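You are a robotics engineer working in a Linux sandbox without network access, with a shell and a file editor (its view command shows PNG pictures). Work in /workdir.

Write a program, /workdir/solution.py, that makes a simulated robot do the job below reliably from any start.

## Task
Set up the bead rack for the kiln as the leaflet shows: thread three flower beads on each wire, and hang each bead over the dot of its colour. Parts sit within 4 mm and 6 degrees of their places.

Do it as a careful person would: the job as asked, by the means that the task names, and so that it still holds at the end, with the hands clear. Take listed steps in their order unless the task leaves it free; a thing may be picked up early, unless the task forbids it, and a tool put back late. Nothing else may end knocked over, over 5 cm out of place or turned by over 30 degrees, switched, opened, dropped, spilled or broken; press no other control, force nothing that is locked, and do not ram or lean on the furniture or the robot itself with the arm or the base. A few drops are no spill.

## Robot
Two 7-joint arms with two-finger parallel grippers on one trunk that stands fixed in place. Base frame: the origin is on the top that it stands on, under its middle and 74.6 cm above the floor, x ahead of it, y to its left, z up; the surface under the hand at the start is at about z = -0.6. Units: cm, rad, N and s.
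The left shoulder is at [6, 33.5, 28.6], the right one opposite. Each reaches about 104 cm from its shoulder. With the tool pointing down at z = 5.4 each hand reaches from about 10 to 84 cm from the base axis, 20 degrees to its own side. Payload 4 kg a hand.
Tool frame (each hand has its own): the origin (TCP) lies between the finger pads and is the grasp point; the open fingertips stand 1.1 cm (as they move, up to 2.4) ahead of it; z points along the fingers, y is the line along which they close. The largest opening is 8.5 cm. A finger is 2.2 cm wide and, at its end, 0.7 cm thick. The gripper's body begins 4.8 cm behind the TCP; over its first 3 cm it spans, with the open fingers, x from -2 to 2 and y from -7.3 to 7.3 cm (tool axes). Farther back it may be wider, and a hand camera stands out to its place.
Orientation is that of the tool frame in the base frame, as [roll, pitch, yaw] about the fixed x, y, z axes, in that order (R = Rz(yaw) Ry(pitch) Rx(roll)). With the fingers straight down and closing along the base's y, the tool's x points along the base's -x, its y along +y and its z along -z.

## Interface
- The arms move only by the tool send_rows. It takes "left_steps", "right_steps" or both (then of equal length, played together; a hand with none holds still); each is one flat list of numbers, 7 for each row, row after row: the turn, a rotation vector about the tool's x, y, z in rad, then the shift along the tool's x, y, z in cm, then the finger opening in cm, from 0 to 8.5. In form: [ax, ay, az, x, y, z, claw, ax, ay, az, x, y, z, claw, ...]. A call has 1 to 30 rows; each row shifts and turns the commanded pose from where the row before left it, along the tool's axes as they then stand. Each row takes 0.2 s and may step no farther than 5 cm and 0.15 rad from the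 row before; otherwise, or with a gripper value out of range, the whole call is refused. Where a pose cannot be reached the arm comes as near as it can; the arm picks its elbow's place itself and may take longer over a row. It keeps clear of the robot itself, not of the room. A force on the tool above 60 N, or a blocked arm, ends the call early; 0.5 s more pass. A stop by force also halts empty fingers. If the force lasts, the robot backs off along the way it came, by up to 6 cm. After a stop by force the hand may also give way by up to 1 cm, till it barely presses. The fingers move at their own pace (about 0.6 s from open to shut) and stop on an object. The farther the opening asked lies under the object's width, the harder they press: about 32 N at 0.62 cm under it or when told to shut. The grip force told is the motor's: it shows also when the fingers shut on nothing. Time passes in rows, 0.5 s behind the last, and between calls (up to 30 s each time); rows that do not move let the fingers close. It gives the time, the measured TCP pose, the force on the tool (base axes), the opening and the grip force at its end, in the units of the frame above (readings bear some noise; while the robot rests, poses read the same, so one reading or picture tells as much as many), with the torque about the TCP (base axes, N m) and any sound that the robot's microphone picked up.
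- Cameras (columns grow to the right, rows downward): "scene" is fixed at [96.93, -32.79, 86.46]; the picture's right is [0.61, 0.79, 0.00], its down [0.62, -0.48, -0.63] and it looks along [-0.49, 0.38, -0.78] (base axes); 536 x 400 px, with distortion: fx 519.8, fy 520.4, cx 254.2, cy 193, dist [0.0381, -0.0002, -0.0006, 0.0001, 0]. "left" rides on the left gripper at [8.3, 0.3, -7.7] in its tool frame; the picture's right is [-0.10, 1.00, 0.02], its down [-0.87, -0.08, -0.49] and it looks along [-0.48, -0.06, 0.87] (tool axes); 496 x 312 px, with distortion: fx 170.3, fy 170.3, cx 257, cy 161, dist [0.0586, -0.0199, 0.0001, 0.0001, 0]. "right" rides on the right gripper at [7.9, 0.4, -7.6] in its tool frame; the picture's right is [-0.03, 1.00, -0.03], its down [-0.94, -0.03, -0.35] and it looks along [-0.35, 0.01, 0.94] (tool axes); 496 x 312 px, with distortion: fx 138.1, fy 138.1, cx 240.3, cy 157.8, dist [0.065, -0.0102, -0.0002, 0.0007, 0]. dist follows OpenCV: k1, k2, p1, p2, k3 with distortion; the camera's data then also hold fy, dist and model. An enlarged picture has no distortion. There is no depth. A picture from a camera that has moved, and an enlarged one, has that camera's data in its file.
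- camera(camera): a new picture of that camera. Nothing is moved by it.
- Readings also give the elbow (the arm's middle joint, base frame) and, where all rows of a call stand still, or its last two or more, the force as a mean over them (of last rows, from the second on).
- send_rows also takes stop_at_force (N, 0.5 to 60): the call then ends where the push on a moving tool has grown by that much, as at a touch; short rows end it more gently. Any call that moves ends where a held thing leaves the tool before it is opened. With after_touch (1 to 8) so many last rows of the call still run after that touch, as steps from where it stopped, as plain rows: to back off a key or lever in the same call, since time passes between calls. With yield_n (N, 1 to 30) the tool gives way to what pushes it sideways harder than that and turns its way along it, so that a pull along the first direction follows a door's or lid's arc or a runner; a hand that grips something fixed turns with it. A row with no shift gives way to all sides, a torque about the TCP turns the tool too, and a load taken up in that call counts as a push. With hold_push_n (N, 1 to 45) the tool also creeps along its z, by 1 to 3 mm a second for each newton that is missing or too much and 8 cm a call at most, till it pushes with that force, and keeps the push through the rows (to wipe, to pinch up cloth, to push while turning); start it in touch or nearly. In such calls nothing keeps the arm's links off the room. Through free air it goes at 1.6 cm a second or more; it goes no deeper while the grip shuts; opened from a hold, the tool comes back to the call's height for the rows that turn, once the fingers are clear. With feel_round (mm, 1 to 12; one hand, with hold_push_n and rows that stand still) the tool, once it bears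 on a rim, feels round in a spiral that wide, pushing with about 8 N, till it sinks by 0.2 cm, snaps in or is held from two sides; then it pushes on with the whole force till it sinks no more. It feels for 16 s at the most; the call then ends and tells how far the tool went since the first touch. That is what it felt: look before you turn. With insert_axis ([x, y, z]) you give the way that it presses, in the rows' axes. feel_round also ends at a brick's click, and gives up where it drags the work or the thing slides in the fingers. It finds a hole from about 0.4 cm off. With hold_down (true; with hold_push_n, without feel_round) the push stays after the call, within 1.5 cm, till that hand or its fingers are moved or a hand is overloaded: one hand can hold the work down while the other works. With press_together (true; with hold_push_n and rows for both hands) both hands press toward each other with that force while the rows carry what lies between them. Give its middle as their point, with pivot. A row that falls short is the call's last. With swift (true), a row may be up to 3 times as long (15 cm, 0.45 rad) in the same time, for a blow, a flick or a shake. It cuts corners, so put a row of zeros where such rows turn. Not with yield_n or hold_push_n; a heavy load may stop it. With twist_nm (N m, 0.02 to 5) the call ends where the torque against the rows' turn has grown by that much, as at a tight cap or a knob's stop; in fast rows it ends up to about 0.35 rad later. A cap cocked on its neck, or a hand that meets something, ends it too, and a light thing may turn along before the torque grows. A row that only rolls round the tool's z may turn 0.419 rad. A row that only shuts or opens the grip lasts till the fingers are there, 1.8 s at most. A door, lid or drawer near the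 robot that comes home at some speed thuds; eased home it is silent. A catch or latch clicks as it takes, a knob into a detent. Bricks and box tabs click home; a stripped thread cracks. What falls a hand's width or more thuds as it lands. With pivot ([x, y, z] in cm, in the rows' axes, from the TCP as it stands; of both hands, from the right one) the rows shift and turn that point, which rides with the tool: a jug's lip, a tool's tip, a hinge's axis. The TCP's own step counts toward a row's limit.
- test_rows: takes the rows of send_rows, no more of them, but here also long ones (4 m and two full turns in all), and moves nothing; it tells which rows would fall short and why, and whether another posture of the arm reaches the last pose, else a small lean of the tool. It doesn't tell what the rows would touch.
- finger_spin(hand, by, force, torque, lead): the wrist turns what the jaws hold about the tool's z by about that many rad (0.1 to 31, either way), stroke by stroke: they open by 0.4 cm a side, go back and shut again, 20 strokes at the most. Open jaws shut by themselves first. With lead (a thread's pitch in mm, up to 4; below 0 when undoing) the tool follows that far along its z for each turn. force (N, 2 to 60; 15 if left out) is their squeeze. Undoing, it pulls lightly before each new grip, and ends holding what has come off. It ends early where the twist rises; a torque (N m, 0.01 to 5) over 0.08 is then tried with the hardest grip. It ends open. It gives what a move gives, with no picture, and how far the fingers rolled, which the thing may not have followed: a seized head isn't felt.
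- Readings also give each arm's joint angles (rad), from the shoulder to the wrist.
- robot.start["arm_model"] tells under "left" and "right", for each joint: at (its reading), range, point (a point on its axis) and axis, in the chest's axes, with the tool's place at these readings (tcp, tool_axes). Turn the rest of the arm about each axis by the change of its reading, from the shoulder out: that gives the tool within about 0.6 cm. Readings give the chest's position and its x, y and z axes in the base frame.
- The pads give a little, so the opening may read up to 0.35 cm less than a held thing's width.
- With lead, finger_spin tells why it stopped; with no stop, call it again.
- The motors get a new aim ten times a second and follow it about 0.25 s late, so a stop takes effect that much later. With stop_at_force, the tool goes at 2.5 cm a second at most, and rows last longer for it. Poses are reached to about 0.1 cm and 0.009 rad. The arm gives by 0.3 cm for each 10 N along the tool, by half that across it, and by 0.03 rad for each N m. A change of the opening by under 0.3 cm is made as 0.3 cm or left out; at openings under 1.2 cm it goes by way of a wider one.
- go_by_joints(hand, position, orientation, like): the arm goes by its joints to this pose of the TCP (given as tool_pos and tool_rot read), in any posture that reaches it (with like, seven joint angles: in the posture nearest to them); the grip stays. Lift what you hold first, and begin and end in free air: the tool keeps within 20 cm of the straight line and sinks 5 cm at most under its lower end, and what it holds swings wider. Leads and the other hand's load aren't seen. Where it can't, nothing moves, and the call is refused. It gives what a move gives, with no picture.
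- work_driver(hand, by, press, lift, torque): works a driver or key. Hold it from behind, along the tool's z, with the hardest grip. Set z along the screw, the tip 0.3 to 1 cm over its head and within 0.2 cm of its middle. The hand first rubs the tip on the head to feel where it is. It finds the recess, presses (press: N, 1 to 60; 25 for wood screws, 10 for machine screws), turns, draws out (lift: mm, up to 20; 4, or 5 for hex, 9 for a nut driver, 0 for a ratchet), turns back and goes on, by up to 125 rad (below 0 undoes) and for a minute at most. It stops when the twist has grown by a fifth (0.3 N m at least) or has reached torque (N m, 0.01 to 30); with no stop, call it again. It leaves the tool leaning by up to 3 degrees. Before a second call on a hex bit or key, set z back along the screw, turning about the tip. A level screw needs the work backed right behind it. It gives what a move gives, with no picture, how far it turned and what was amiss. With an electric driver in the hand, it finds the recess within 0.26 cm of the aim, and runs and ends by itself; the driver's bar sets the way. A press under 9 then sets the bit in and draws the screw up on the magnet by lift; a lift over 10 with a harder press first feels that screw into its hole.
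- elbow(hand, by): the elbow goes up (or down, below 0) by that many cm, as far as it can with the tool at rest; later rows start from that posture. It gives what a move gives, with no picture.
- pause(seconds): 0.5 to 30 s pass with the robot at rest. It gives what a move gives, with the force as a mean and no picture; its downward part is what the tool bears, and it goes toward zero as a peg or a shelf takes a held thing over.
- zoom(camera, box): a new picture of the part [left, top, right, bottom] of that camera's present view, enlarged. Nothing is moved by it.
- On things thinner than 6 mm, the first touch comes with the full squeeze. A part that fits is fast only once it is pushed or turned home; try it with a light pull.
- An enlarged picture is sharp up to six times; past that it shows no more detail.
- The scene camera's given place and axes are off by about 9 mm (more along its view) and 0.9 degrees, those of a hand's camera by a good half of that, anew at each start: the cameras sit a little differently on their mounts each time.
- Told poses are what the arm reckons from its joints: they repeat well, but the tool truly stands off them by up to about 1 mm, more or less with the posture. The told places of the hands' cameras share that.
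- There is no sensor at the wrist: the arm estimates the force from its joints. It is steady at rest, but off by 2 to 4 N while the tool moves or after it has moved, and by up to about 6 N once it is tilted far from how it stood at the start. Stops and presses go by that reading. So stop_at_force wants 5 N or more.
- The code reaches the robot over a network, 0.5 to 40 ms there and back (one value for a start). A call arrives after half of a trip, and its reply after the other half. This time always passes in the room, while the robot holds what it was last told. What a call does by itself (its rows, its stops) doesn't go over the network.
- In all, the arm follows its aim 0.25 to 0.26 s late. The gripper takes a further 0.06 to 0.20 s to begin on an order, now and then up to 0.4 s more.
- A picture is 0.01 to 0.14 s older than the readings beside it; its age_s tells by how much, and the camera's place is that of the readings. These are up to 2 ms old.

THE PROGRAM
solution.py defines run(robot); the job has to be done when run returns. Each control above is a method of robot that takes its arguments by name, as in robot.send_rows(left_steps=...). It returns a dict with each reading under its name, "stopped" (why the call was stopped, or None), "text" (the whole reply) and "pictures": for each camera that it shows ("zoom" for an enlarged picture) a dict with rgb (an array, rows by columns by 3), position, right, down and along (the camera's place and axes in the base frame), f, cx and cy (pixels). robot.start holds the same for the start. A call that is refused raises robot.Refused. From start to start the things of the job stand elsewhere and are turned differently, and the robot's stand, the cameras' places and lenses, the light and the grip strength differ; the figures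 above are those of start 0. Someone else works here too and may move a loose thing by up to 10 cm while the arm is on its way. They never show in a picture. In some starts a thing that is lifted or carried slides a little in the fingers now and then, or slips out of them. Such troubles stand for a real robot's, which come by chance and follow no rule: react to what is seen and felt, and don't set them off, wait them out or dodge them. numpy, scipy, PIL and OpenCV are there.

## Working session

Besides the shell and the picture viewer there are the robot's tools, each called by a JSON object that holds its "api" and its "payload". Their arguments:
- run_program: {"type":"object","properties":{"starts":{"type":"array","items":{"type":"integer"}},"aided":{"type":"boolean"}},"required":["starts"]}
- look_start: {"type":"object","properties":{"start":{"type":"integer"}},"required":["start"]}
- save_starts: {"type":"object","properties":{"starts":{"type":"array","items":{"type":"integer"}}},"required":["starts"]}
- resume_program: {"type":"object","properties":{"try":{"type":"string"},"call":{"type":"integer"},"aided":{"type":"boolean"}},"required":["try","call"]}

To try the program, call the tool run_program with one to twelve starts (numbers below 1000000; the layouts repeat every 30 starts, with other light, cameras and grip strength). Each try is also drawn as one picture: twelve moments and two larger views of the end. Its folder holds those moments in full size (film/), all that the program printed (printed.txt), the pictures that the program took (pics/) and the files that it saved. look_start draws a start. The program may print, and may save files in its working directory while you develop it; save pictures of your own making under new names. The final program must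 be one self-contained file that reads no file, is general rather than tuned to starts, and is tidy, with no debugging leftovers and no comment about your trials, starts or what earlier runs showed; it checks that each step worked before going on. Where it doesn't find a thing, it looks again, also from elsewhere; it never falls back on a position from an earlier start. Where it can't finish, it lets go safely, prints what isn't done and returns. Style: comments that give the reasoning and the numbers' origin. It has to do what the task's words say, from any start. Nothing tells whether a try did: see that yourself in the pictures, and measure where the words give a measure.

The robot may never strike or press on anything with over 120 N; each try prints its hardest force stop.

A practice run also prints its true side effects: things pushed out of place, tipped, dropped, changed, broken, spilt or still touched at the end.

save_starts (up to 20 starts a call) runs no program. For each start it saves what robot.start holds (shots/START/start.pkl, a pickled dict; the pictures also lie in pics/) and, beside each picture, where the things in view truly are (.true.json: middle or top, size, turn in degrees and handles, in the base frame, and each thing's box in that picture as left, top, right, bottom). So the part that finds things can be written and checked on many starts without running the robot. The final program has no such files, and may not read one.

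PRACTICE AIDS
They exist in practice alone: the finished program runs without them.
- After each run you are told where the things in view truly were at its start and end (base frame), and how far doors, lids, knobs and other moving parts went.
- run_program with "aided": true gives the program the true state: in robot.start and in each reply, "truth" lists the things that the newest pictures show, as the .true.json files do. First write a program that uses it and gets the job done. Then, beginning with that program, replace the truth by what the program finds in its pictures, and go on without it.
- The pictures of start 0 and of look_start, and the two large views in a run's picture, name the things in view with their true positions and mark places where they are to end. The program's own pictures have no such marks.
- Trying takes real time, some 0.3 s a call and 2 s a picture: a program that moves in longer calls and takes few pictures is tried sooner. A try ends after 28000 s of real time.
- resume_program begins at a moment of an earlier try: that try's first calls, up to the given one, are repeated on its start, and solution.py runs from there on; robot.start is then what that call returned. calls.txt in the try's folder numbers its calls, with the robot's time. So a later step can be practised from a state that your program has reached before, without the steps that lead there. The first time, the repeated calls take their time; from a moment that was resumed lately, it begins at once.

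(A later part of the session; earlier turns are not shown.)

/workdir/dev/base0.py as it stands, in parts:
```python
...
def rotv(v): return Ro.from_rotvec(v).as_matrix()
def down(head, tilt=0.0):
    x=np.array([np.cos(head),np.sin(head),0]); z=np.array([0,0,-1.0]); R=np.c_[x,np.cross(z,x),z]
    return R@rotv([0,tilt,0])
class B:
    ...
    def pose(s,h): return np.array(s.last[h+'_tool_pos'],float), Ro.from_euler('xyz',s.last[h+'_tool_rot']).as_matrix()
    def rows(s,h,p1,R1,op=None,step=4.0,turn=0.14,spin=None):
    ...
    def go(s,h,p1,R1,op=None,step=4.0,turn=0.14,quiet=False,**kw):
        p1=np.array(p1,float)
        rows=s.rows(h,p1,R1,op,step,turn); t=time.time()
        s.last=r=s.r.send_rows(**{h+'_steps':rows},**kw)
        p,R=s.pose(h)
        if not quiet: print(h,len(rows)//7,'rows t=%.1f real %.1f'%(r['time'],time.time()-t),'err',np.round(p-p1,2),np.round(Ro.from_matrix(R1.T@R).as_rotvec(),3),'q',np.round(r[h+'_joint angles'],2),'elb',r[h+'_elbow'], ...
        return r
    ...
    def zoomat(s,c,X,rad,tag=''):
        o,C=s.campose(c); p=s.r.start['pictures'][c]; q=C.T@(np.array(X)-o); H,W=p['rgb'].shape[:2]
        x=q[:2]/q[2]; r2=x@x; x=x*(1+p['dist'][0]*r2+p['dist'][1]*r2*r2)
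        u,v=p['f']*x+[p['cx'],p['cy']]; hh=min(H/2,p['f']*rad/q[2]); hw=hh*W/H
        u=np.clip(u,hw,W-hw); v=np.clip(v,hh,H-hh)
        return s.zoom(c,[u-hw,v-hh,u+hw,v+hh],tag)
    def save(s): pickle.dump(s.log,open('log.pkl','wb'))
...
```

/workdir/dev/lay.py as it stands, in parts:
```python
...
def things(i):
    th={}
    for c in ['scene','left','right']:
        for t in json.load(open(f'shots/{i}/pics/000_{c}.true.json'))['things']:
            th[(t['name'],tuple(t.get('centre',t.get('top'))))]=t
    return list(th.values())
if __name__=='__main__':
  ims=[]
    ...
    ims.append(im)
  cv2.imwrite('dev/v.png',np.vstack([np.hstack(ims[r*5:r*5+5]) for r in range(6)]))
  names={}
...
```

```bash
cd /workdir; head -c 1500 runs/005_start4/printed.txt; ls runs/005_start4; cat > dev/mont.py <<'E'
import sys,cv2,glob,numpy as np
def mont(ims,cols=3,out='dev/v.png',labels=None,scale=1):
    H=max(i.shape[0] for i in ims);W=max(i.shape[1] for i in ims)
    T=[]
    for k,i in enumerate(ims):
        if i.ndim==2: i=cv2.cvtColor(i,cv2.COLOR_GRAY2BGR)
        o=np.zeros((H,W,3),np.uint8);o[:i.shape[0],:i.shape[1]]=i
        if labels: cv2.putText(o,str(labels[k]),(3,14),0,0.5,(0,255,255),1)
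        T.append(o)
    while len(T)%cols:T.append(np.zeros((H,W,3),np.uint8))
    M=np.vstack([np.hstack(T[r:r+cols]) for r in range(0,len(T),cols)])
    if scale!=1: M=cv2.resize(M,None,fx=scale,fy=scale,interpolation=cv2.INTER_AREA)
    cv2.imwrite(out,M)
if __name__=='__main__':
    fs=sys.argv[2:]
    mont([cv2.imread(f) for f in fs],int(sys.argv[1]),labels=[f.split('/')[-1] for f in fs])
E
python3 dev/mont.py 3 $(ls runs/005_start4/pics/*.png | grep -v 000_)
```

```text
[{'name': 'notched end plate', 'centre': [43.6, -14.3, 3.5], 'size': [1.3, 13.4, 6.3], 'yaw': 72.0, 'tilt': 0, 'foot_top_z': [0.4, 6.7]}, {'name': 'notched end plate', 'centre': [45.1, -22.2, 3.5], 'size': [1.3, 13.4, 6.3], 'yaw': -107.0, 'tilt': 0, 'foot_top_z': [0.4, 6.7]}]
left 5 rows t=1.7 real 0.9 err [0.   0.03 0.02] [ 0.002  0.001 -0.002] q [-0.45  0.27 -0.51  1.67  0.14  1.24  3.05] elb [15.5, 38.29, 69.21] F [0.3, -0.4, -0.1] op 8.53 0.1 None []
time: 1.7
left_tool_pos: [45.0, 35.03, 28.02]
left_tool_rot: [-3.14, -0.001, -3.14]
left_ft_force: [0.3, -0.4, -0.1]
left_moment: [0.1, 0.09, -0.03]
left_opening: 8.53
left_grasp_force: 0.1
left_joint angles: [-0.454, 0.269, -0.511, 1.674, 0.136, 1.236, 3.053]
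left_elbow: [15.5, 38.29, 69.21]
right_tool_pos: [42.16, -18.4, 33.21]
right_tool_rot: [3.142, 0.0, -3.14]
right_ft_force: [-0.2, -0.1, 0.0]
right_moment: [0.0, -0.02, 0.01]
right_opening: 8.53
right_grasp_force: 0.0
right_joint angles: [-0.166, 0.262, -0.714, 1.543, 0.173, 1.401, 2.583]
right_elbow: [16.19, -35.4, 69.3]
left joints allow a turn about the tool's z of: [0.0, -6.283]
chest position: [-0.0, 0.01, 28.58]
chest axes: [[1.0, 0.0001, 0.0], [-0.0001, 1.0, 0.0], [0.0, 0.0, 1.0]]
right 7 rows t=3.6 real 1.1 err [ 0.05  0.05 -0.08] [0.002 0.002 0.001] q [ 0.32  0.82 -0.59  1.23  0.45  1.22  2.23] elb [35.1, -23.9, 57.51] F [0.6, -1.2, -0.2] op 8.53 0.5 None []
0.4321725368499756 taken ['stopped', 'text', 'taken', 'truth', 'pictures']
0.2569544315338135 2.38 times;calls.txt
film
film.png
log.pkl
pics
printed.txt
solution.py
```

View /workdir/dev/v.png

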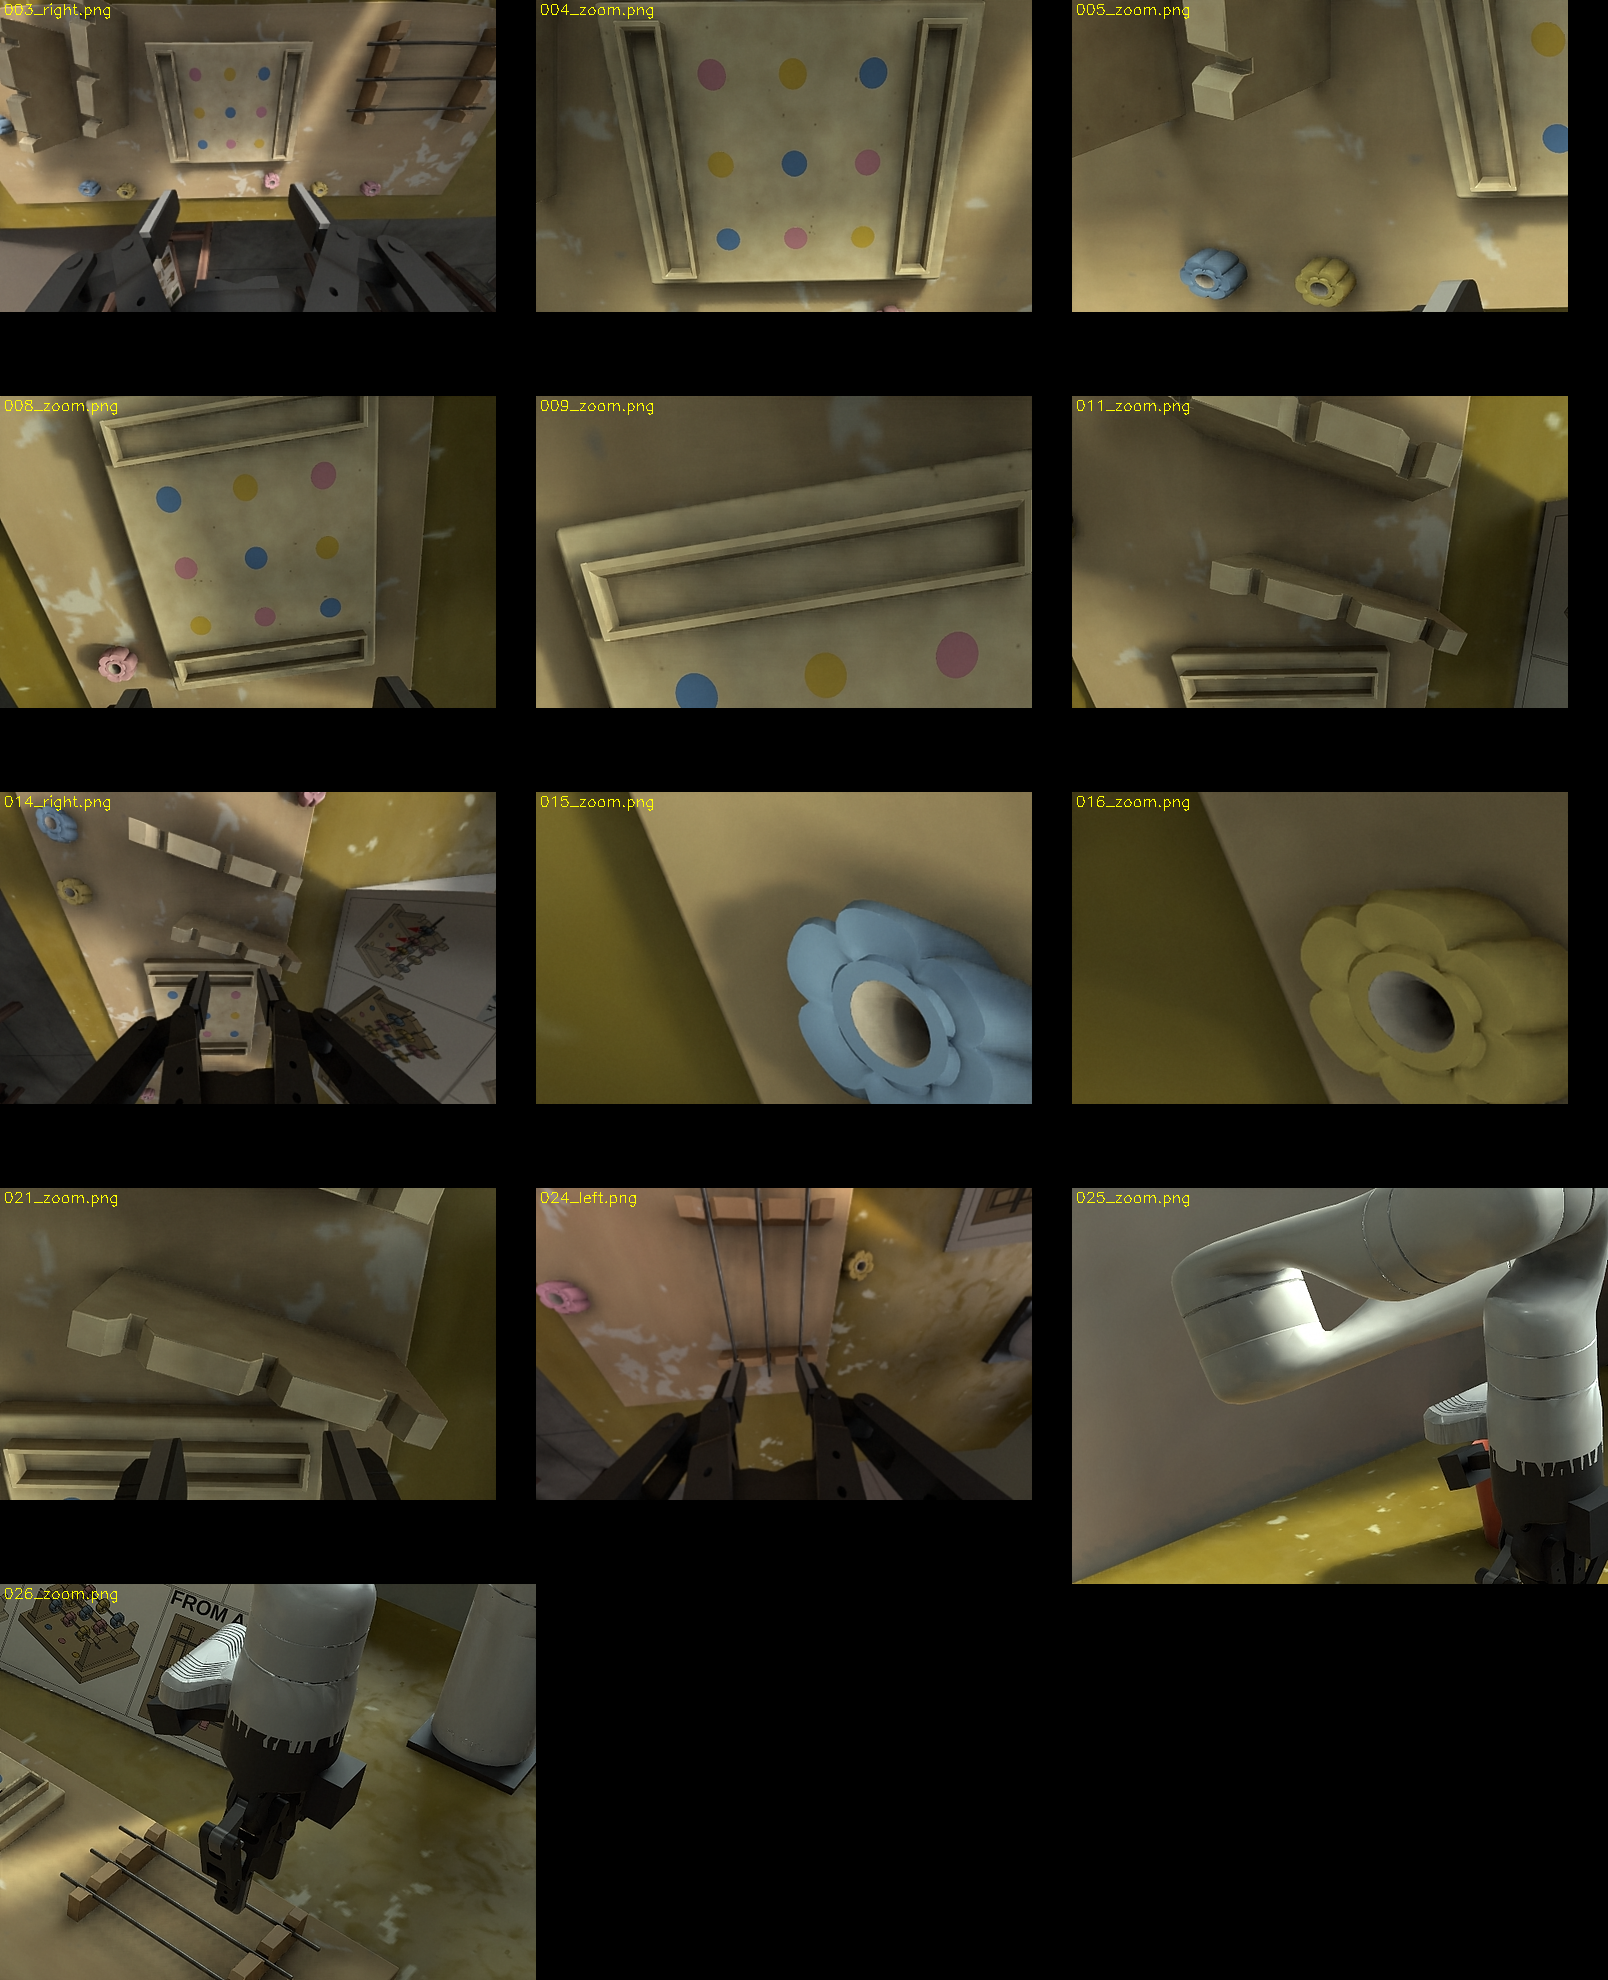

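```bash
cd /workdir; mkdir -p src
cat > dev/base1.py <<'E'
def wrap(a): return (a+np.pi)%(2*np.pi)-np.pi
SH={'left':np.array([6,33.5]),'right':np.array([6,-33.5])}
def split(R):
    z=R[:,2]; ax=np.cross([0,0,-1.0],z); n=np.linalg.norm(ax)
    sw=ax/n*np.arctan2(n,-z[2]) if n>1e-9 else np.zeros(3)
    x=rotv(-sw)@R[:,0]; return sw,np.arctan2(x[1],x[0])
def rows2(s,h,p1,R1,op=None,step=4.0,turn=0.14):
    p0,R0=s.pose(h)
    if op is not None: s.op[h]=op
    (s0,h0),(s1,h1)=split(R0),split(R1)
    az=lambda p:np.arctan2(*(p[:2]-SH[h])[::-1])
    h0=az(p0)-s.last[h+'_joint angles'][6]+wrap(h0-az(p0)+s.last[h+'_joint angles'][6]); h1=az(p1)+wrap(h1-az(p1))
    n=int(max(1,np.ceil(np.linalg.norm(p1-p0)/step),np.ceil(np.hypot(np.linalg.norm(s1-s0),h1-h0)*1.03/turn)))
    while True:
        out=[];R=R0
        for i in range(1,n+1):
            t=i/n; Rn=rotv(s0+(s1-s0)*t)@down(h0+(h1-h0)*t)
            out.append(list(Ro.from_matrix(R.T@Rn).as_rotvec())+list(R.T@(p1-p0)/n)+[s.op[h]]); R=Rn
        if np.linalg.norm(np.array(out)[:,:3],axis=1).max()<0.149: break
        n+=1
    return [float(x) for r in out for x in r]
B.rows=rows2
def go2(s,h,p1,R1,op=None,step=4.0,turn=0.14,quiet=False,**kw):
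    p1=np.array(p1,float); rows=s.rows(h,p1,R1,op,step,turn)
    for i in range(0,len(rows),210): s.last=r=s.r.send_rows(**{h+'_steps':rows[i:i+210]},**kw)
    p,R=s.pose(h)
    if not quiet or r['stopped'] or np.linalg.norm(p-p1)>0.3: print(h[0],len(rows)//7,'t=%.1f'%r['time'],'err',np.round(p-p1,2),np.round(Ro.from_matrix(R1.T@R).as_rotvec(),3),'q',np.round(r[h+'_joint angles'],1),'elbz',r[h+'_elbow'][2],'F',r[h+'_ft_force'],'op',r[h+'_opening'],r[h+'_grasp_force'],r['stopped'] or '',extra(r))
    return r
def extra(r): return [l for l in r['text'].split('\n') if not l.startswith(('time','left_','right_','chest'))] or ''
B.go=go2
E
cat dev/base0.py dev/base1.py > solution.py; cat >> solution.py <<'E'
def run(robot):
    b=B(robot)
    F=np.array([48.6,-0.2,2.0])
    def view(h,X,dist,head,tilt=0,slant=0.0,op=8.5,quiet=False):
        R=down(head,tilt); d=R@np.array([-np.sin(slant),0,np.cos(slant)])
        b.go(h,np.array(X)-d*dist-R@[8,0,-7.7],R,op=op,quiet=quiet)
    b.go('left',[48,35,30],down(0))
    b.go('right',[48,-30,30],down(0))
    for i in range(3):
        r=robot.send_rows(right_steps=[0,0,0,0,0,0,8.5]); print(r['right_tool_pos'],r['right_tool_rot'],r['time'])
    for h,a in (('right',0.6),('left',-0.6)):
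        for head,tilt,sl,dist in ((a-1.5,0,0.25,20),(a,0,0.25,19),(a,0.5,0.1,22),(a+1.5,0,0.1,18),(a+1.5,0.5,0.25,21)):
            view(h,F,dist,head,tilt,sl); b.zoomat(h,F,8,'cal')
        if h=='right':
            P=np.array([43.6,-14.3,6.6]); hd=np.radians(72)
            b.go(h,b.pose(h)[0]*[1,1,0]+[0,0,16],down(hd))
            view(h,P,16,hd,0,0); b.zoomat(h,P,5,'plate')
            view(h,P,17,hd,0,0.55); b.zoomat(h,P-[0,0,2],6,'plate')
            view(h,P,18,hd,0.7,0.0); b.zoomat(h,P-[0,0,2],6,'plate')
            X=[61.8,-19.4,1.7]
            view(h,X,22,0.3,0,0)
            view(h,X,13,0.3,0,0); b.zoomat(h,X,1.8,'bead')
            view(h,X,15,0.3,0,0.55); b.zoomat(h,X,1.8,'bead')
            b.go(h,[48,-30,20],down(0))
    W=np.array([45.6,25.7,2.1])
    view('left',W,18,0,0,0); b.zoomat('left',W,8,'wires')
    view('left',W,20,-1.57,0,0.5); b.zoomat('left',W,9,'wires')
    view('left',W,20,-1.57,0.7,0); b.zoomat('left',W,9,'wires')
    b.go('left',[55,14,14],down(-np.pi/2,1.3))
    for head,ops in ((0,(3.6,2.0,8.5)),(-np.pi/2+0.0,(3.6,))):
        for op in ops:
            b.go('right',[55,-10,14],down(head),op=op); b.go('right',[55,-10,14],down(head),op=op)
            b.zoomat('left',[55,-10,21],13,'grip')
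    b.save()
E
```

```text
(no output)
```

{"api": "run_program", "payload": {"starts": [4], "aided": true}}

```text
start 4: the program ran to its end; ended at 50 s after 57 calls; force stops 0; side effects: none; picture: runs/006_start4/film.png
truly, at the start (base frame, cm): notched end plate middle [43.6, -14.3, 3.5], turned 72.0 degrees; notched end plate middle [45.1, -22.2, 3.5], turned -107.0 degrees; bead wire middle [41.8, 25.8, 2.1], turned -92.0 degrees; flower bead middle [36.7, -28.4, 1.1], turned 149.0 degrees; flower bead middle [35.4, 23.2, -0.1], turned -102.0 degrees; flower bead middle [47.0, -39.4, 1.1], turned -147.0 degrees; bead wire middle [45.6, 25.7, 2.1], turned -92.0 degrees; flower bead middle [63.5, 15.4, 1.1], turned -23.0 degrees; flower bead middle [49.2, -33.6, 1.1], turned -173.0 degrees; flower bead middle [63.7, 24.6, 1.1], turned -73.0 degrees; bead wire middle [49.5, 25.6, 2.1], turned -92.0 degrees; flower bead middle [60.9, -25.5, 1.1], turned -75.0 degrees; flower bead middle [61.2, 6.6, 1.1], turned 93.0 degrees; flower bead middle [61.8, -19.4, 1.1], turned 45.0 degrees; bead rack foot middle [48.6, -0.2, 1.6], turned 88.0 degrees; bead rack board middle [51.0, -0.3, 1.1], turned 88.0 degrees
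truly, at the end (base frame, cm): notched end plate middle [43.6, -14.3, 3.5], turned 72.0 degrees; notched end plate middle [45.1, -22.2, 3.5], turned -107.0 degrees; bead wire middle [41.8, 25.8, 2.1], turned -92.0 degrees; flower bead middle [36.7, -28.4, 1.1], turned 149.0 degrees; flower bead middle [35.4, 23.2, -0.1], turned -102.0 degrees; flower bead middle [47.0, -39.4, 1.1], turned -147.0 degrees; bead wire middle [45.6, 25.7, 2.1], turned -92.0 degrees; flower bead middle [63.5, 15.4, 1.1], turned -23.0 degrees; flower bead middle [49.2, -33.6, 1.1], turned -173.0 degrees; flower bead middle [63.7, 24.6, 1.1], turned -73.0 degrees; bead wire middle [49.5, 25.6, 2.1], turned -92.0 degrees; flower bead middle [60.9, -25.5, 1.1], turned -75.0 degrees; flower bead middle [61.2, 6.6, 1.1], turned 93.0 degrees; flower bead middle [61.8, -19.4, 1.1], turned 45.0 degrees; bead rack board middle [51.0, -0.3, 1.1], turned 88.0 degrees; bead rack foot middle [48.6, -0.2, 1.6], turned 88.0 degrees
 -10.66  15.19] [0.031 0.015 1.716] q [-0.4  1.2 -2.1  1.7  1.1  2.   3.1] elbz 44.91 F [0.8, -1.6, 1.5] op 3.56 0.1  ['right hand out of reach, approached as far as the arm can: row 1 (row 1: joint 6, 7 at its end (1 is at the shoulder); short by 1.6 cm and 0.122 rad)', "right joints allow a turn about the tool's z of: [6.283, 0.0]"]
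r 13 t=45.3 err [-11.54 -10.52  15.08] [0.041 0.015 1.707] q [-0.4  1.2 -2.1  1.7  1.1  2.   3.1] elbz 44.8 F [-0.1, -1.7, 0.9] op 1.94 0.0  ['right hand out of reach, approached as far as the arm can: row 1 (row 1: joint 6, 7 at its end (1 is at the shoulder); short by 1.6 cm and 0.122 rad)', "right joints allow a turn about the tool's z of: [6.283, 0.0]"]
r 13 t=46.0 err [-11.59 -10.43  14.96] [0.04  0.013 1.698] q [-0.4  1.2 -2.1  1.7  1.1  2.   3.1] elbz 44.71 F [0.4, -1.3, 1.3] op 1.94 0.0  ['right hand out of reach, approached as far as the arm can: row 1 (row 1: joint 6, 7 at its end (1 is at the shoulder); short by 1.6 cm and 0.122 rad)', "right joints allow a turn about the tool's z of: [6.283, 0.0]"]
r 13 t=47.2 err [-11.61 -10.34  14.83] [0.04  0.013 1.698] q [-0.4  1.2 -2.2  1.7  1.1  2.   3.1] elbz 44.39 F [-0.5, 0.3, 0.5] op 8.53 0.1  ['right hand out of reach, approached as far as the arm can: row 1 (row 1: joint 6, 7 at its end (1 is at the shoulder); short by 1.6 cm and 0.122 rad)', "right joints allow a turn about the tool's z of: [6.283, 0.0]"]
r 13 t=47.9 err [-11.54 -10.26  14.72] [0.041 0.014 1.689] q [-0.4  1.2 -2.2  1.7  1.1  2.   3.1] elbz 44.2 F [-1.0, 0.2, 0.7] op 8.53 0.1  ['right hand out of reach, approached as far as the arm can: row 1 (row 1: joint 6, 7 at its end (1 is at the shoulder); short by 1.6 cm and 0.122 rad)', "right joints allow a turn about the tool's z of: [6.283, 0.0]"]
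r 6 t=49.2 err [-10.96  -9.6   13.76] [ 0.036 -0.021  0.119] q [-0.3  1.2 -2.1  1.7  1.2  2.   3.1] elbz 43.2 F [-0.8, -1.0, 0.4] op 3.64 0.1  ['right hand out of reach, approached as far as the arm can: row 1 (row 1: joint 6, 7 at its end (1 is at the shoulder); short by 2.2 cm and 0.017 rad)', "right joints allow a turn about the tool's z of: [6.283, 0.0]"]
r 6 t=49.9 err [-10.54  -8.98  12.95] [ 0.036 -0.021  0.111] q [-0.3  1.2 -2.1  1.7  1.2  2.   3.1] elbz 42.4 F [-0.3, -1.5, 1.7] op 3.64 0.1  ['right hand out of reach, approached as far as the arm can: row 1 (row 1: joint 6, 7 at its end (1 is at the shoulder); short by 2.2 cm and 0.017 rad)', "right joints allow a turn about the tool's z of: [6.283, 0.0]"]
```

```bash
cd /workdir; python3 - <<'E'
s=open('dev/base1.py').read()
s=s.replace("    h0=az(p0)-s.last[h+'_joint angles'][6]+wrap(h0-az(p0)+s.last[h+'_joint angles'][6]);","    q7=s.last[h+'_joint angles'][6]*(1 if h=='left' else -1)\n    h0=az(p0)-q7+wrap(h0-az(p0)+q7);")
s=s.replace("return [l for l in r['text'].split('\\n') if not l.startswith(('time','left_','right_','chest'))]","return [l[:150] for l in r['text'].split('\\n') if not l.startswith(('time','left_','right_','chest')) and 'allow a turn' not in l]")
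open('dev/base1.py','w').write(s)
t=open('solution.py').read(); open('dev/exp.py','w').write(t[t.index('def run(robot)'):])
E
cat dev/base0.py dev/base1.py dev/exp.py > solution.py
```

```text
(no output)
```

{"api": "run_program", "payload": {"starts": [4], "aided": true}}

```text
start 4: the program ran to its end; ended at 77 s after 57 calls; force stops 0; side effects: none; picture: runs/007_start4/film.png
truly, at the start (base frame, cm): notched end plate middle [43.6, -14.3, 3.5], turned 72.0 degrees; notched end plate middle [45.1, -22.2, 3.5], turned -107.0 degrees; bead wire middle [41.8, 25.8, 2.1], turned -92.0 degrees; flower bead middle [36.7, -28.4, 1.1], turned 149.0 degrees; flower bead middle [35.4, 23.2, -0.1], turned -102.0 degrees; flower bead middle [47.0, -39.4, 1.1], turned -147.0 degrees; bead wire middle [45.6, 25.7, 2.1], turned -92.0 degrees; flower bead middle [63.5, 15.4, 1.1], turned -23.0 degrees; flower bead middle [49.2, -33.6, 1.1], turned -173.0 degrees; flower bead middle [63.7, 24.6, 1.1], turned -73.0 degrees; bead wire middle [49.5, 25.6, 2.1], turned -92.0 degrees; flower bead middle [60.9, -25.5, 1.1], turned -75.0 degrees; flower bead middle [61.2, 6.6, 1.1], turned 93.0 degrees; flower bead middle [61.8, -19.4, 1.1], turned 45.0 degrees; bead rack foot middle [48.6, -0.2, 1.6], turned 88.0 degrees; bead rack board middle [51.0, -0.3, 1.1], turned 88.0 degrees
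truly, at the end (base frame, cm): notched end plate middle [43.6, -14.3, 3.5], turned 72.0 degrees; notched end plate middle [45.1, -22.2, 3.5], turned -107.0 degrees; bead wire middle [41.8, 25.8, 2.1], turned -92.0 degrees; flower bead middle [36.7, -28.4, 1.1], turned 149.0 degrees; flower bead middle [35.4, 23.2, -0.1], turned -102.0 degrees; flower bead middle [47.0, -39.4, 1.1], turned -147.0 degrees; bead wire middle [45.6, 25.7, 2.1], turned -92.0 degrees; flower bead middle [63.5, 15.4, 1.1], turned -23.0 degrees; flower bead middle [49.2, -33.6, 1.1], turned -173.0 degrees; flower bead middle [63.7, 24.6, 1.1], turned -73.0 degrees; bead wire middle [49.5, 25.6, 2.1], turned -92.0 degrees; flower bead middle [60.9, -25.5, 1.1], turned -75.0 degrees; flower bead middle [61.2, 6.6, 1.1], turned 93.0 degrees; flower bead middle [61.8, -19.4, 1.1], turned 45.0 degrees; bead rack foot middle [48.6, -0.2, 1.6], turned 88.0 degrees; bead rack board middle [51.0, -0.3, 1.1], turned 88.0 degrees
.07 -0.08] [-0.004 -0.     0.003] q [ 0.1  0.3 -0.2  2.2  0.1  0.6 -0.3] elbz 68.4 F [0.0, 0.2, -0.6] op 8.53 0.0  ['hardest press of base, trunk or arm so far: 81 N', 'stops so far: 1']
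l 12 t=60.7 err [0.14 0.04 0.03] [ 0.    -0.002 -0.006] q [-0.2  0.6 -0.6  1.9  0.4  0.8  1. ] elbz 64.61 F [-0.5, 0.4, -0.9] op 8.53 0.1  ['hardest press of base, trunk or arm so far: 81 N', 'stops so far: 1']
l 6 t=62.4 err [0.02 0.03 0.08] [0.005 0.005 0.008] q [-1.1  1.1 -0.9  1.7  0.2  0.9  1.9] elbz 48.9 F [-2.8, 0.5, 1.6] op 8.53 0.0  ['hardest press of base, trunk or arm so far: 81 N', 'stops so far: 1']
l 8 t=65.3 err [ 0.08 -0.01 -0.31] [ 0.003 -0.01  -0.011] q [-0.8  1.5 -1.2  1.6 -0.1  0.8  1.9] elbz 34.11 F [-3.1, -1.1, -0.7] op 8.53 0.1  ['hardest press of base, trunk or arm so far: 81 N', 'stops so far: 1']
r 6 t=67.8 err [-0.13 -0.06  0.07] [-0.004 -0.002 -0.005] q [ 0.2  0.7 -0.4  1.4  0.3  1.1 -0.6] elbz 60.09 F [0.9, -0.8, 0.8] op 3.56 0.0  ['hardest press of base, trunk or arm so far: 81 N', 'stops so far: 1']
r 1 t=69.2 err [-0.05  0.05 -0.04] [ 0.004 -0.007  0.003] q [ 0.2  0.7 -0.4  1.4  0.3  1.1 -0.6] elbz 59.9 F [0.1, -1.1, 0.6] op 3.56 0.1  ['hardest press of base, trunk or arm so far: 81 N', 'stops so far: 1']
r 1 t=70.4 err [-0.01 -0.02 -0.04] [0.002 0.005 0.003] q [ 0.2  0.7 -0.4  1.4  0.3  1.1 -0.6] elbz 60.09 F [0.8, -0.9, 1.1] op 1.94 0.0  ['hardest press of base, trunk or arm so far: 81 N', 'stops so far: 1']
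r 1 t=71.1 err [ 0.01  0.   -0.02] [-0.004 -0.002 -0.005] q [ 0.2  0.7 -0.4  1.4  0.3  1.1 -0.6] elbz 59.99 F [0.6, -0.5, 0.4] op 1.94 0.1  ['hardest press of base, trunk or arm so far: 81 N', 'stops so far: 1']
r 1 t=72.3 err [0.02 0.04 0.02] [-0.001  0.002  0.   ] q [ 0.2  0.7 -0.4  1.4  0.3  1.1 -0.6] elbz 60.1 F [0.5, -0.5, -0.1] op 8.53 0.1  ['hardest press of base, trunk or arm so far: 81 N', 'stops so far: 1']
r 1 t=73.0 err [0.01 0.03 0.02] [-0.001  0.002  0.   ] q [ 0.2  0.7 -0.4  1.4  0.3  1.1 -0.6] elbz 60.1 F [0.3, -0.6, 0.0] op 8.53 0.1  ['hardest press of base, trunk or arm so far: 81 N', 'stops so far: 1']
r 12 t=76.1 err [-0.02 -0.01 -0.01] [-0.003  0.002  0.002] q [ 0.5  0.7  0.   1.4 -0.   1.  -2. ] elbz 60.82 F [-0.5, -1.4, 0.1] op 3.56 0.1  ['hardest press of base, trunk or arm so far: 81 N', 'stops so far: 1']
r 1 t=76.8 err [0.05 0.   0.01] [ 0.004 -0.005  0.002] q [ 0.5  0.7  0.   1.4 -0.   1.  -2. ] elbz 60.9 F [0.3, -1.3, 0.7] op 3.56 0.1  ['hardest press of base, trunk or arm so far: 81 N', 'stops so far: 1']
```

```bash
cd /workdir; sed "s/\['hardest press of base, trunk or arm so far: 81 N', 'stops so far: 1'\]/*/" runs/007_start4/printed.txt | head -23 | cut -c1-330; python3 dev/mont.py 3 $(ls runs/007_start4/pics/*.png | grep -v 000_ | sed -n '6,10p;16,22p')
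```

```text
l 24 t=5.5 err [ 0.02  0.03 -0.01] [-0.    -0.002 -0.002] q [-0.   0.3  0.   1.5 -0.   1.3  0.1] elbz 68.99 F [-0.9, -0.5, 1.4] op 8.53 0.1  
r 24 t=10.8 err [ 0.01 -0.01  0.14] [ 0.006 -0.    -0.003] q [-0.   0.3 -0.1  1.5  0.   1.3 -0.1] elbz 69.0 F [-0.9, -0.8, 1.3] op 8.53 0.0  
[47.99, -30.02, 30.14] [-3.138, 0.0, 0.005] 11.5
[47.99, -30.02, 30.15] [-3.138, 0.0, 0.005] 12.2
[47.99, -30.02, 30.14] [-3.138, 0.0, 0.005] 12.9
r 10 t=16.2 err [ 0.08 -0.15 -0.25] [-0.008  0.007  0.004] q [ 0.7  0.7  0.   1.4 -0.   1.  -1.6] elbz 60.68 F [1.7, -1.4, 0.4] op 8.53 0.0  
r 12 t=19.9 err [-0.08  0.05  0.02] [ 0.006  0.002 -0.002] q [ 0.4  0.7 -0.4  1.6  0.3  1.  -0.3] elbz 61.5 F [0.8, 0.3, 0.1] op 8.53 0.0  
r 4 t=21.7 err [-0.01  0.02  0.06] [ 0.    -0.001 -0.004] q [ 1.   0.4  0.3  2.4  0.6 -0.1 -0.7] elbz 67.8 F [0.9, -0.3, 2.3] op 8.53 0.0  
r 12 t=24.7 err [-0.   -0.05 -0.06] [-0.002  0.002  0.002] q [ 0.1  0.9 -0.9  1.4  0.7  1.1  1. ] elbz 55.69 F [0.5, -1.1, 0.9] op 8.53 0.1  
r 4 t=26.2 err [ 0.03 -0.   -0.  ] [-0.004 -0.004 -0.004] q [-0.3  1.1 -1.1  1.4  0.5  1.1  1.4] elbz 48.2 F [-0.7, -1.1, 0.2] op 8.53 0.1  
r 8 t=28.3 err [ 0.06 -0.02  0.07] [ 0.006 -0.004  0.004] q [ 0.1  0.8 -0.7  1.4  0.5  1.2  0.4] elbz 59.2 F [-0.5, 0.6, 0.8] op 8.53 0.1  
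r 5 t=30.5 err [ 0.05  0.01 -0.14] [0.001 0.    0.002] q [-0.3  0.5 -0.8  2.   0.4  0.9  0.5] elbz 66.19 F [0.7, 0.2, 0.9] op 8.53 0.0  
r 3 t=32.4 err [-0.07 -0.07  0.09] [-0.001 -0.     0.004] q [-0.   0.6 -0.7  1.8  0.5  0.9  0.3] elbz 63.71 F [0.3, 0.1, 0.0] op 8.53 0.1  
r 6 t=34.3 err [0.48 1.3  0.37] [ 0.001 -0.093 -0.02 ] q [-1.   0.8 -1.1  2.3  0.5  0.3  1. ] elbz 56.8 F [1.1, -1.4, 1.9] op 8.53 0.1 stopped in row 6 (right hand): the arm was blocked (upper arm on something outside); the commanded pose is now the measured one ['the right upper arm leant on something, up to 128 N', 'hardest pr
r 9 t=36.7 err [ 0.   -0.02 -0.05] [-0.001  0.    -0.   ] q [-0.   0.6 -0.4  1.6  0.3  1.  -0.2] elbz 62.89 F [-0.9, -1.8, 0.4] op 8.53 0.1  *
r 3 t=37.8 err [-0.06  0.02 -0.03] [ 0.002 -0.002  0.002] q [-0.   0.8 -0.4  1.6  0.4  0.8 -0.2] elbz 59.4 F [-1.2, 0.1, 1.4] op 8.53 0.1  *
r 2 t=38.7 err [ 0.03 -0.06  0.07] [ 0.002 -0.004  0.001] q [ 0.   0.9 -0.4  1.3  0.3  1.  -0.2] elbz 55.0 F [-0.1, -0.5, -0.7] op 8.53 0.0  *
r 6 t=41.2 err [-0.02  0.09 -0.09] [0.002 0.007 0.002] q [-0.2  0.4 -0.4  1.8  0.2  1.  -0.2] elbz 67.32 F [0.2, -0.8, 0.3] op 8.53 0.0  *
l 16 t=45.6 err [-0.02  0.04  0.03] [ 0.002  0.004 -0.001] q [ 0.3  0.8 -0.5  1.4  0.4  1.1  1.2] elbz 59.61 F [-0.1, -0.7, 0.5] op 8.53 0.1  *
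l 12 t=48.5 err [-0.09  0.06  0.01] [ 0.004  0.002 -0.   ] q [ 0.6  0.6 -0.1  1.6  0.1  0.9 -0.1] elbz 62.19 F [2.6, -0.5, 0.4] op 8.53 0.1  *
l 4 t=50.9 err [ 0.09 -0.07 -0.08] [ 0.003 -0.002  0.005] q [ 0.9  0.4  0.2  2.4  0.2 -0.1 -0.3] elbz 67.71 F [-2.3, -0.6, 0.7] op 8.53 0.0  *
l 12 t=53.8 err [-0.05 -0.02  0.06] [-0.    -0.001 -0.002] q [ 1.   0.7  0.4  1.4 -0.3  1.  -1.4] elbz 59.5 F [-0.6, 2.0, -0.4] op 8.53 0.1  *
l 4 t=55.2 err [0.03 0.01 0.04] [ 0.001 -0.003  0.004] q [ 1.4  0.9  0.6  1.3 -0.   1.2 -1.8] elbz 53.4 F [-1.7, 0.1, -0.1] op 8.53 0.0  *
```

View /workdir/dev/v.png

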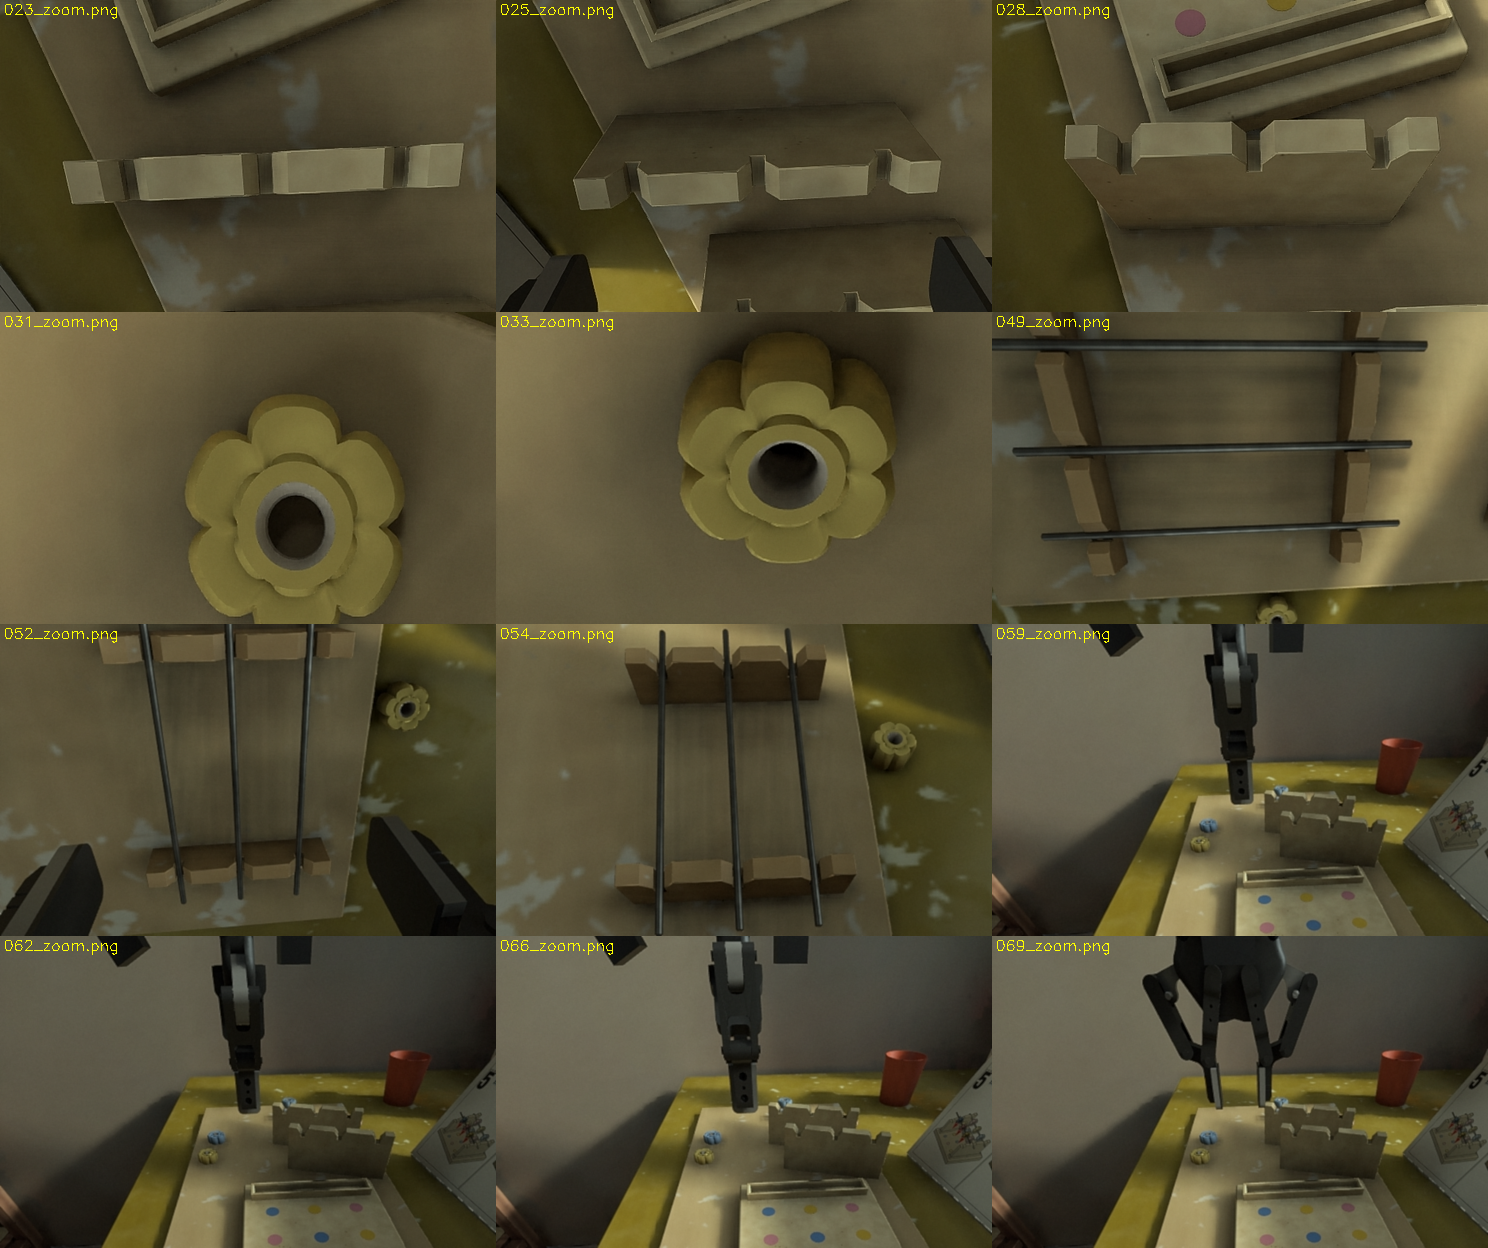

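```bash
cd /workdir; ls runs/007_start4/film; grep -m1 -o "stopped in row.*" runs/007_start4/printed.txt; python3 dev/mont.py 3 runs/007_start4/film/0[459]*.png runs/007_start4/pics/000_right.png runs/005_start4/film/05*.png  runs/007_start4/film/11*.png
```

```text
00_0s.png
01_5s.png
02_11s.png
03_22s.png
04_28s.png
05_34s.png
06_41s.png
07_49s.png
08_54s.png
09_68s.png
10_73s.png
11_77s.png
stopped in row 6 (right hand): the arm was blocked (upper arm on something outside); the commanded pose is now the measured one ['the right upper arm leant on something, up to 128 N', 'hardest press of base, trunk or arm so far: 81 N', 'stops so far: 1', 'stopped in row 6 (right hand): the arm was blocked (upper arm on something outside); the commanded pose is now the measured one']
```

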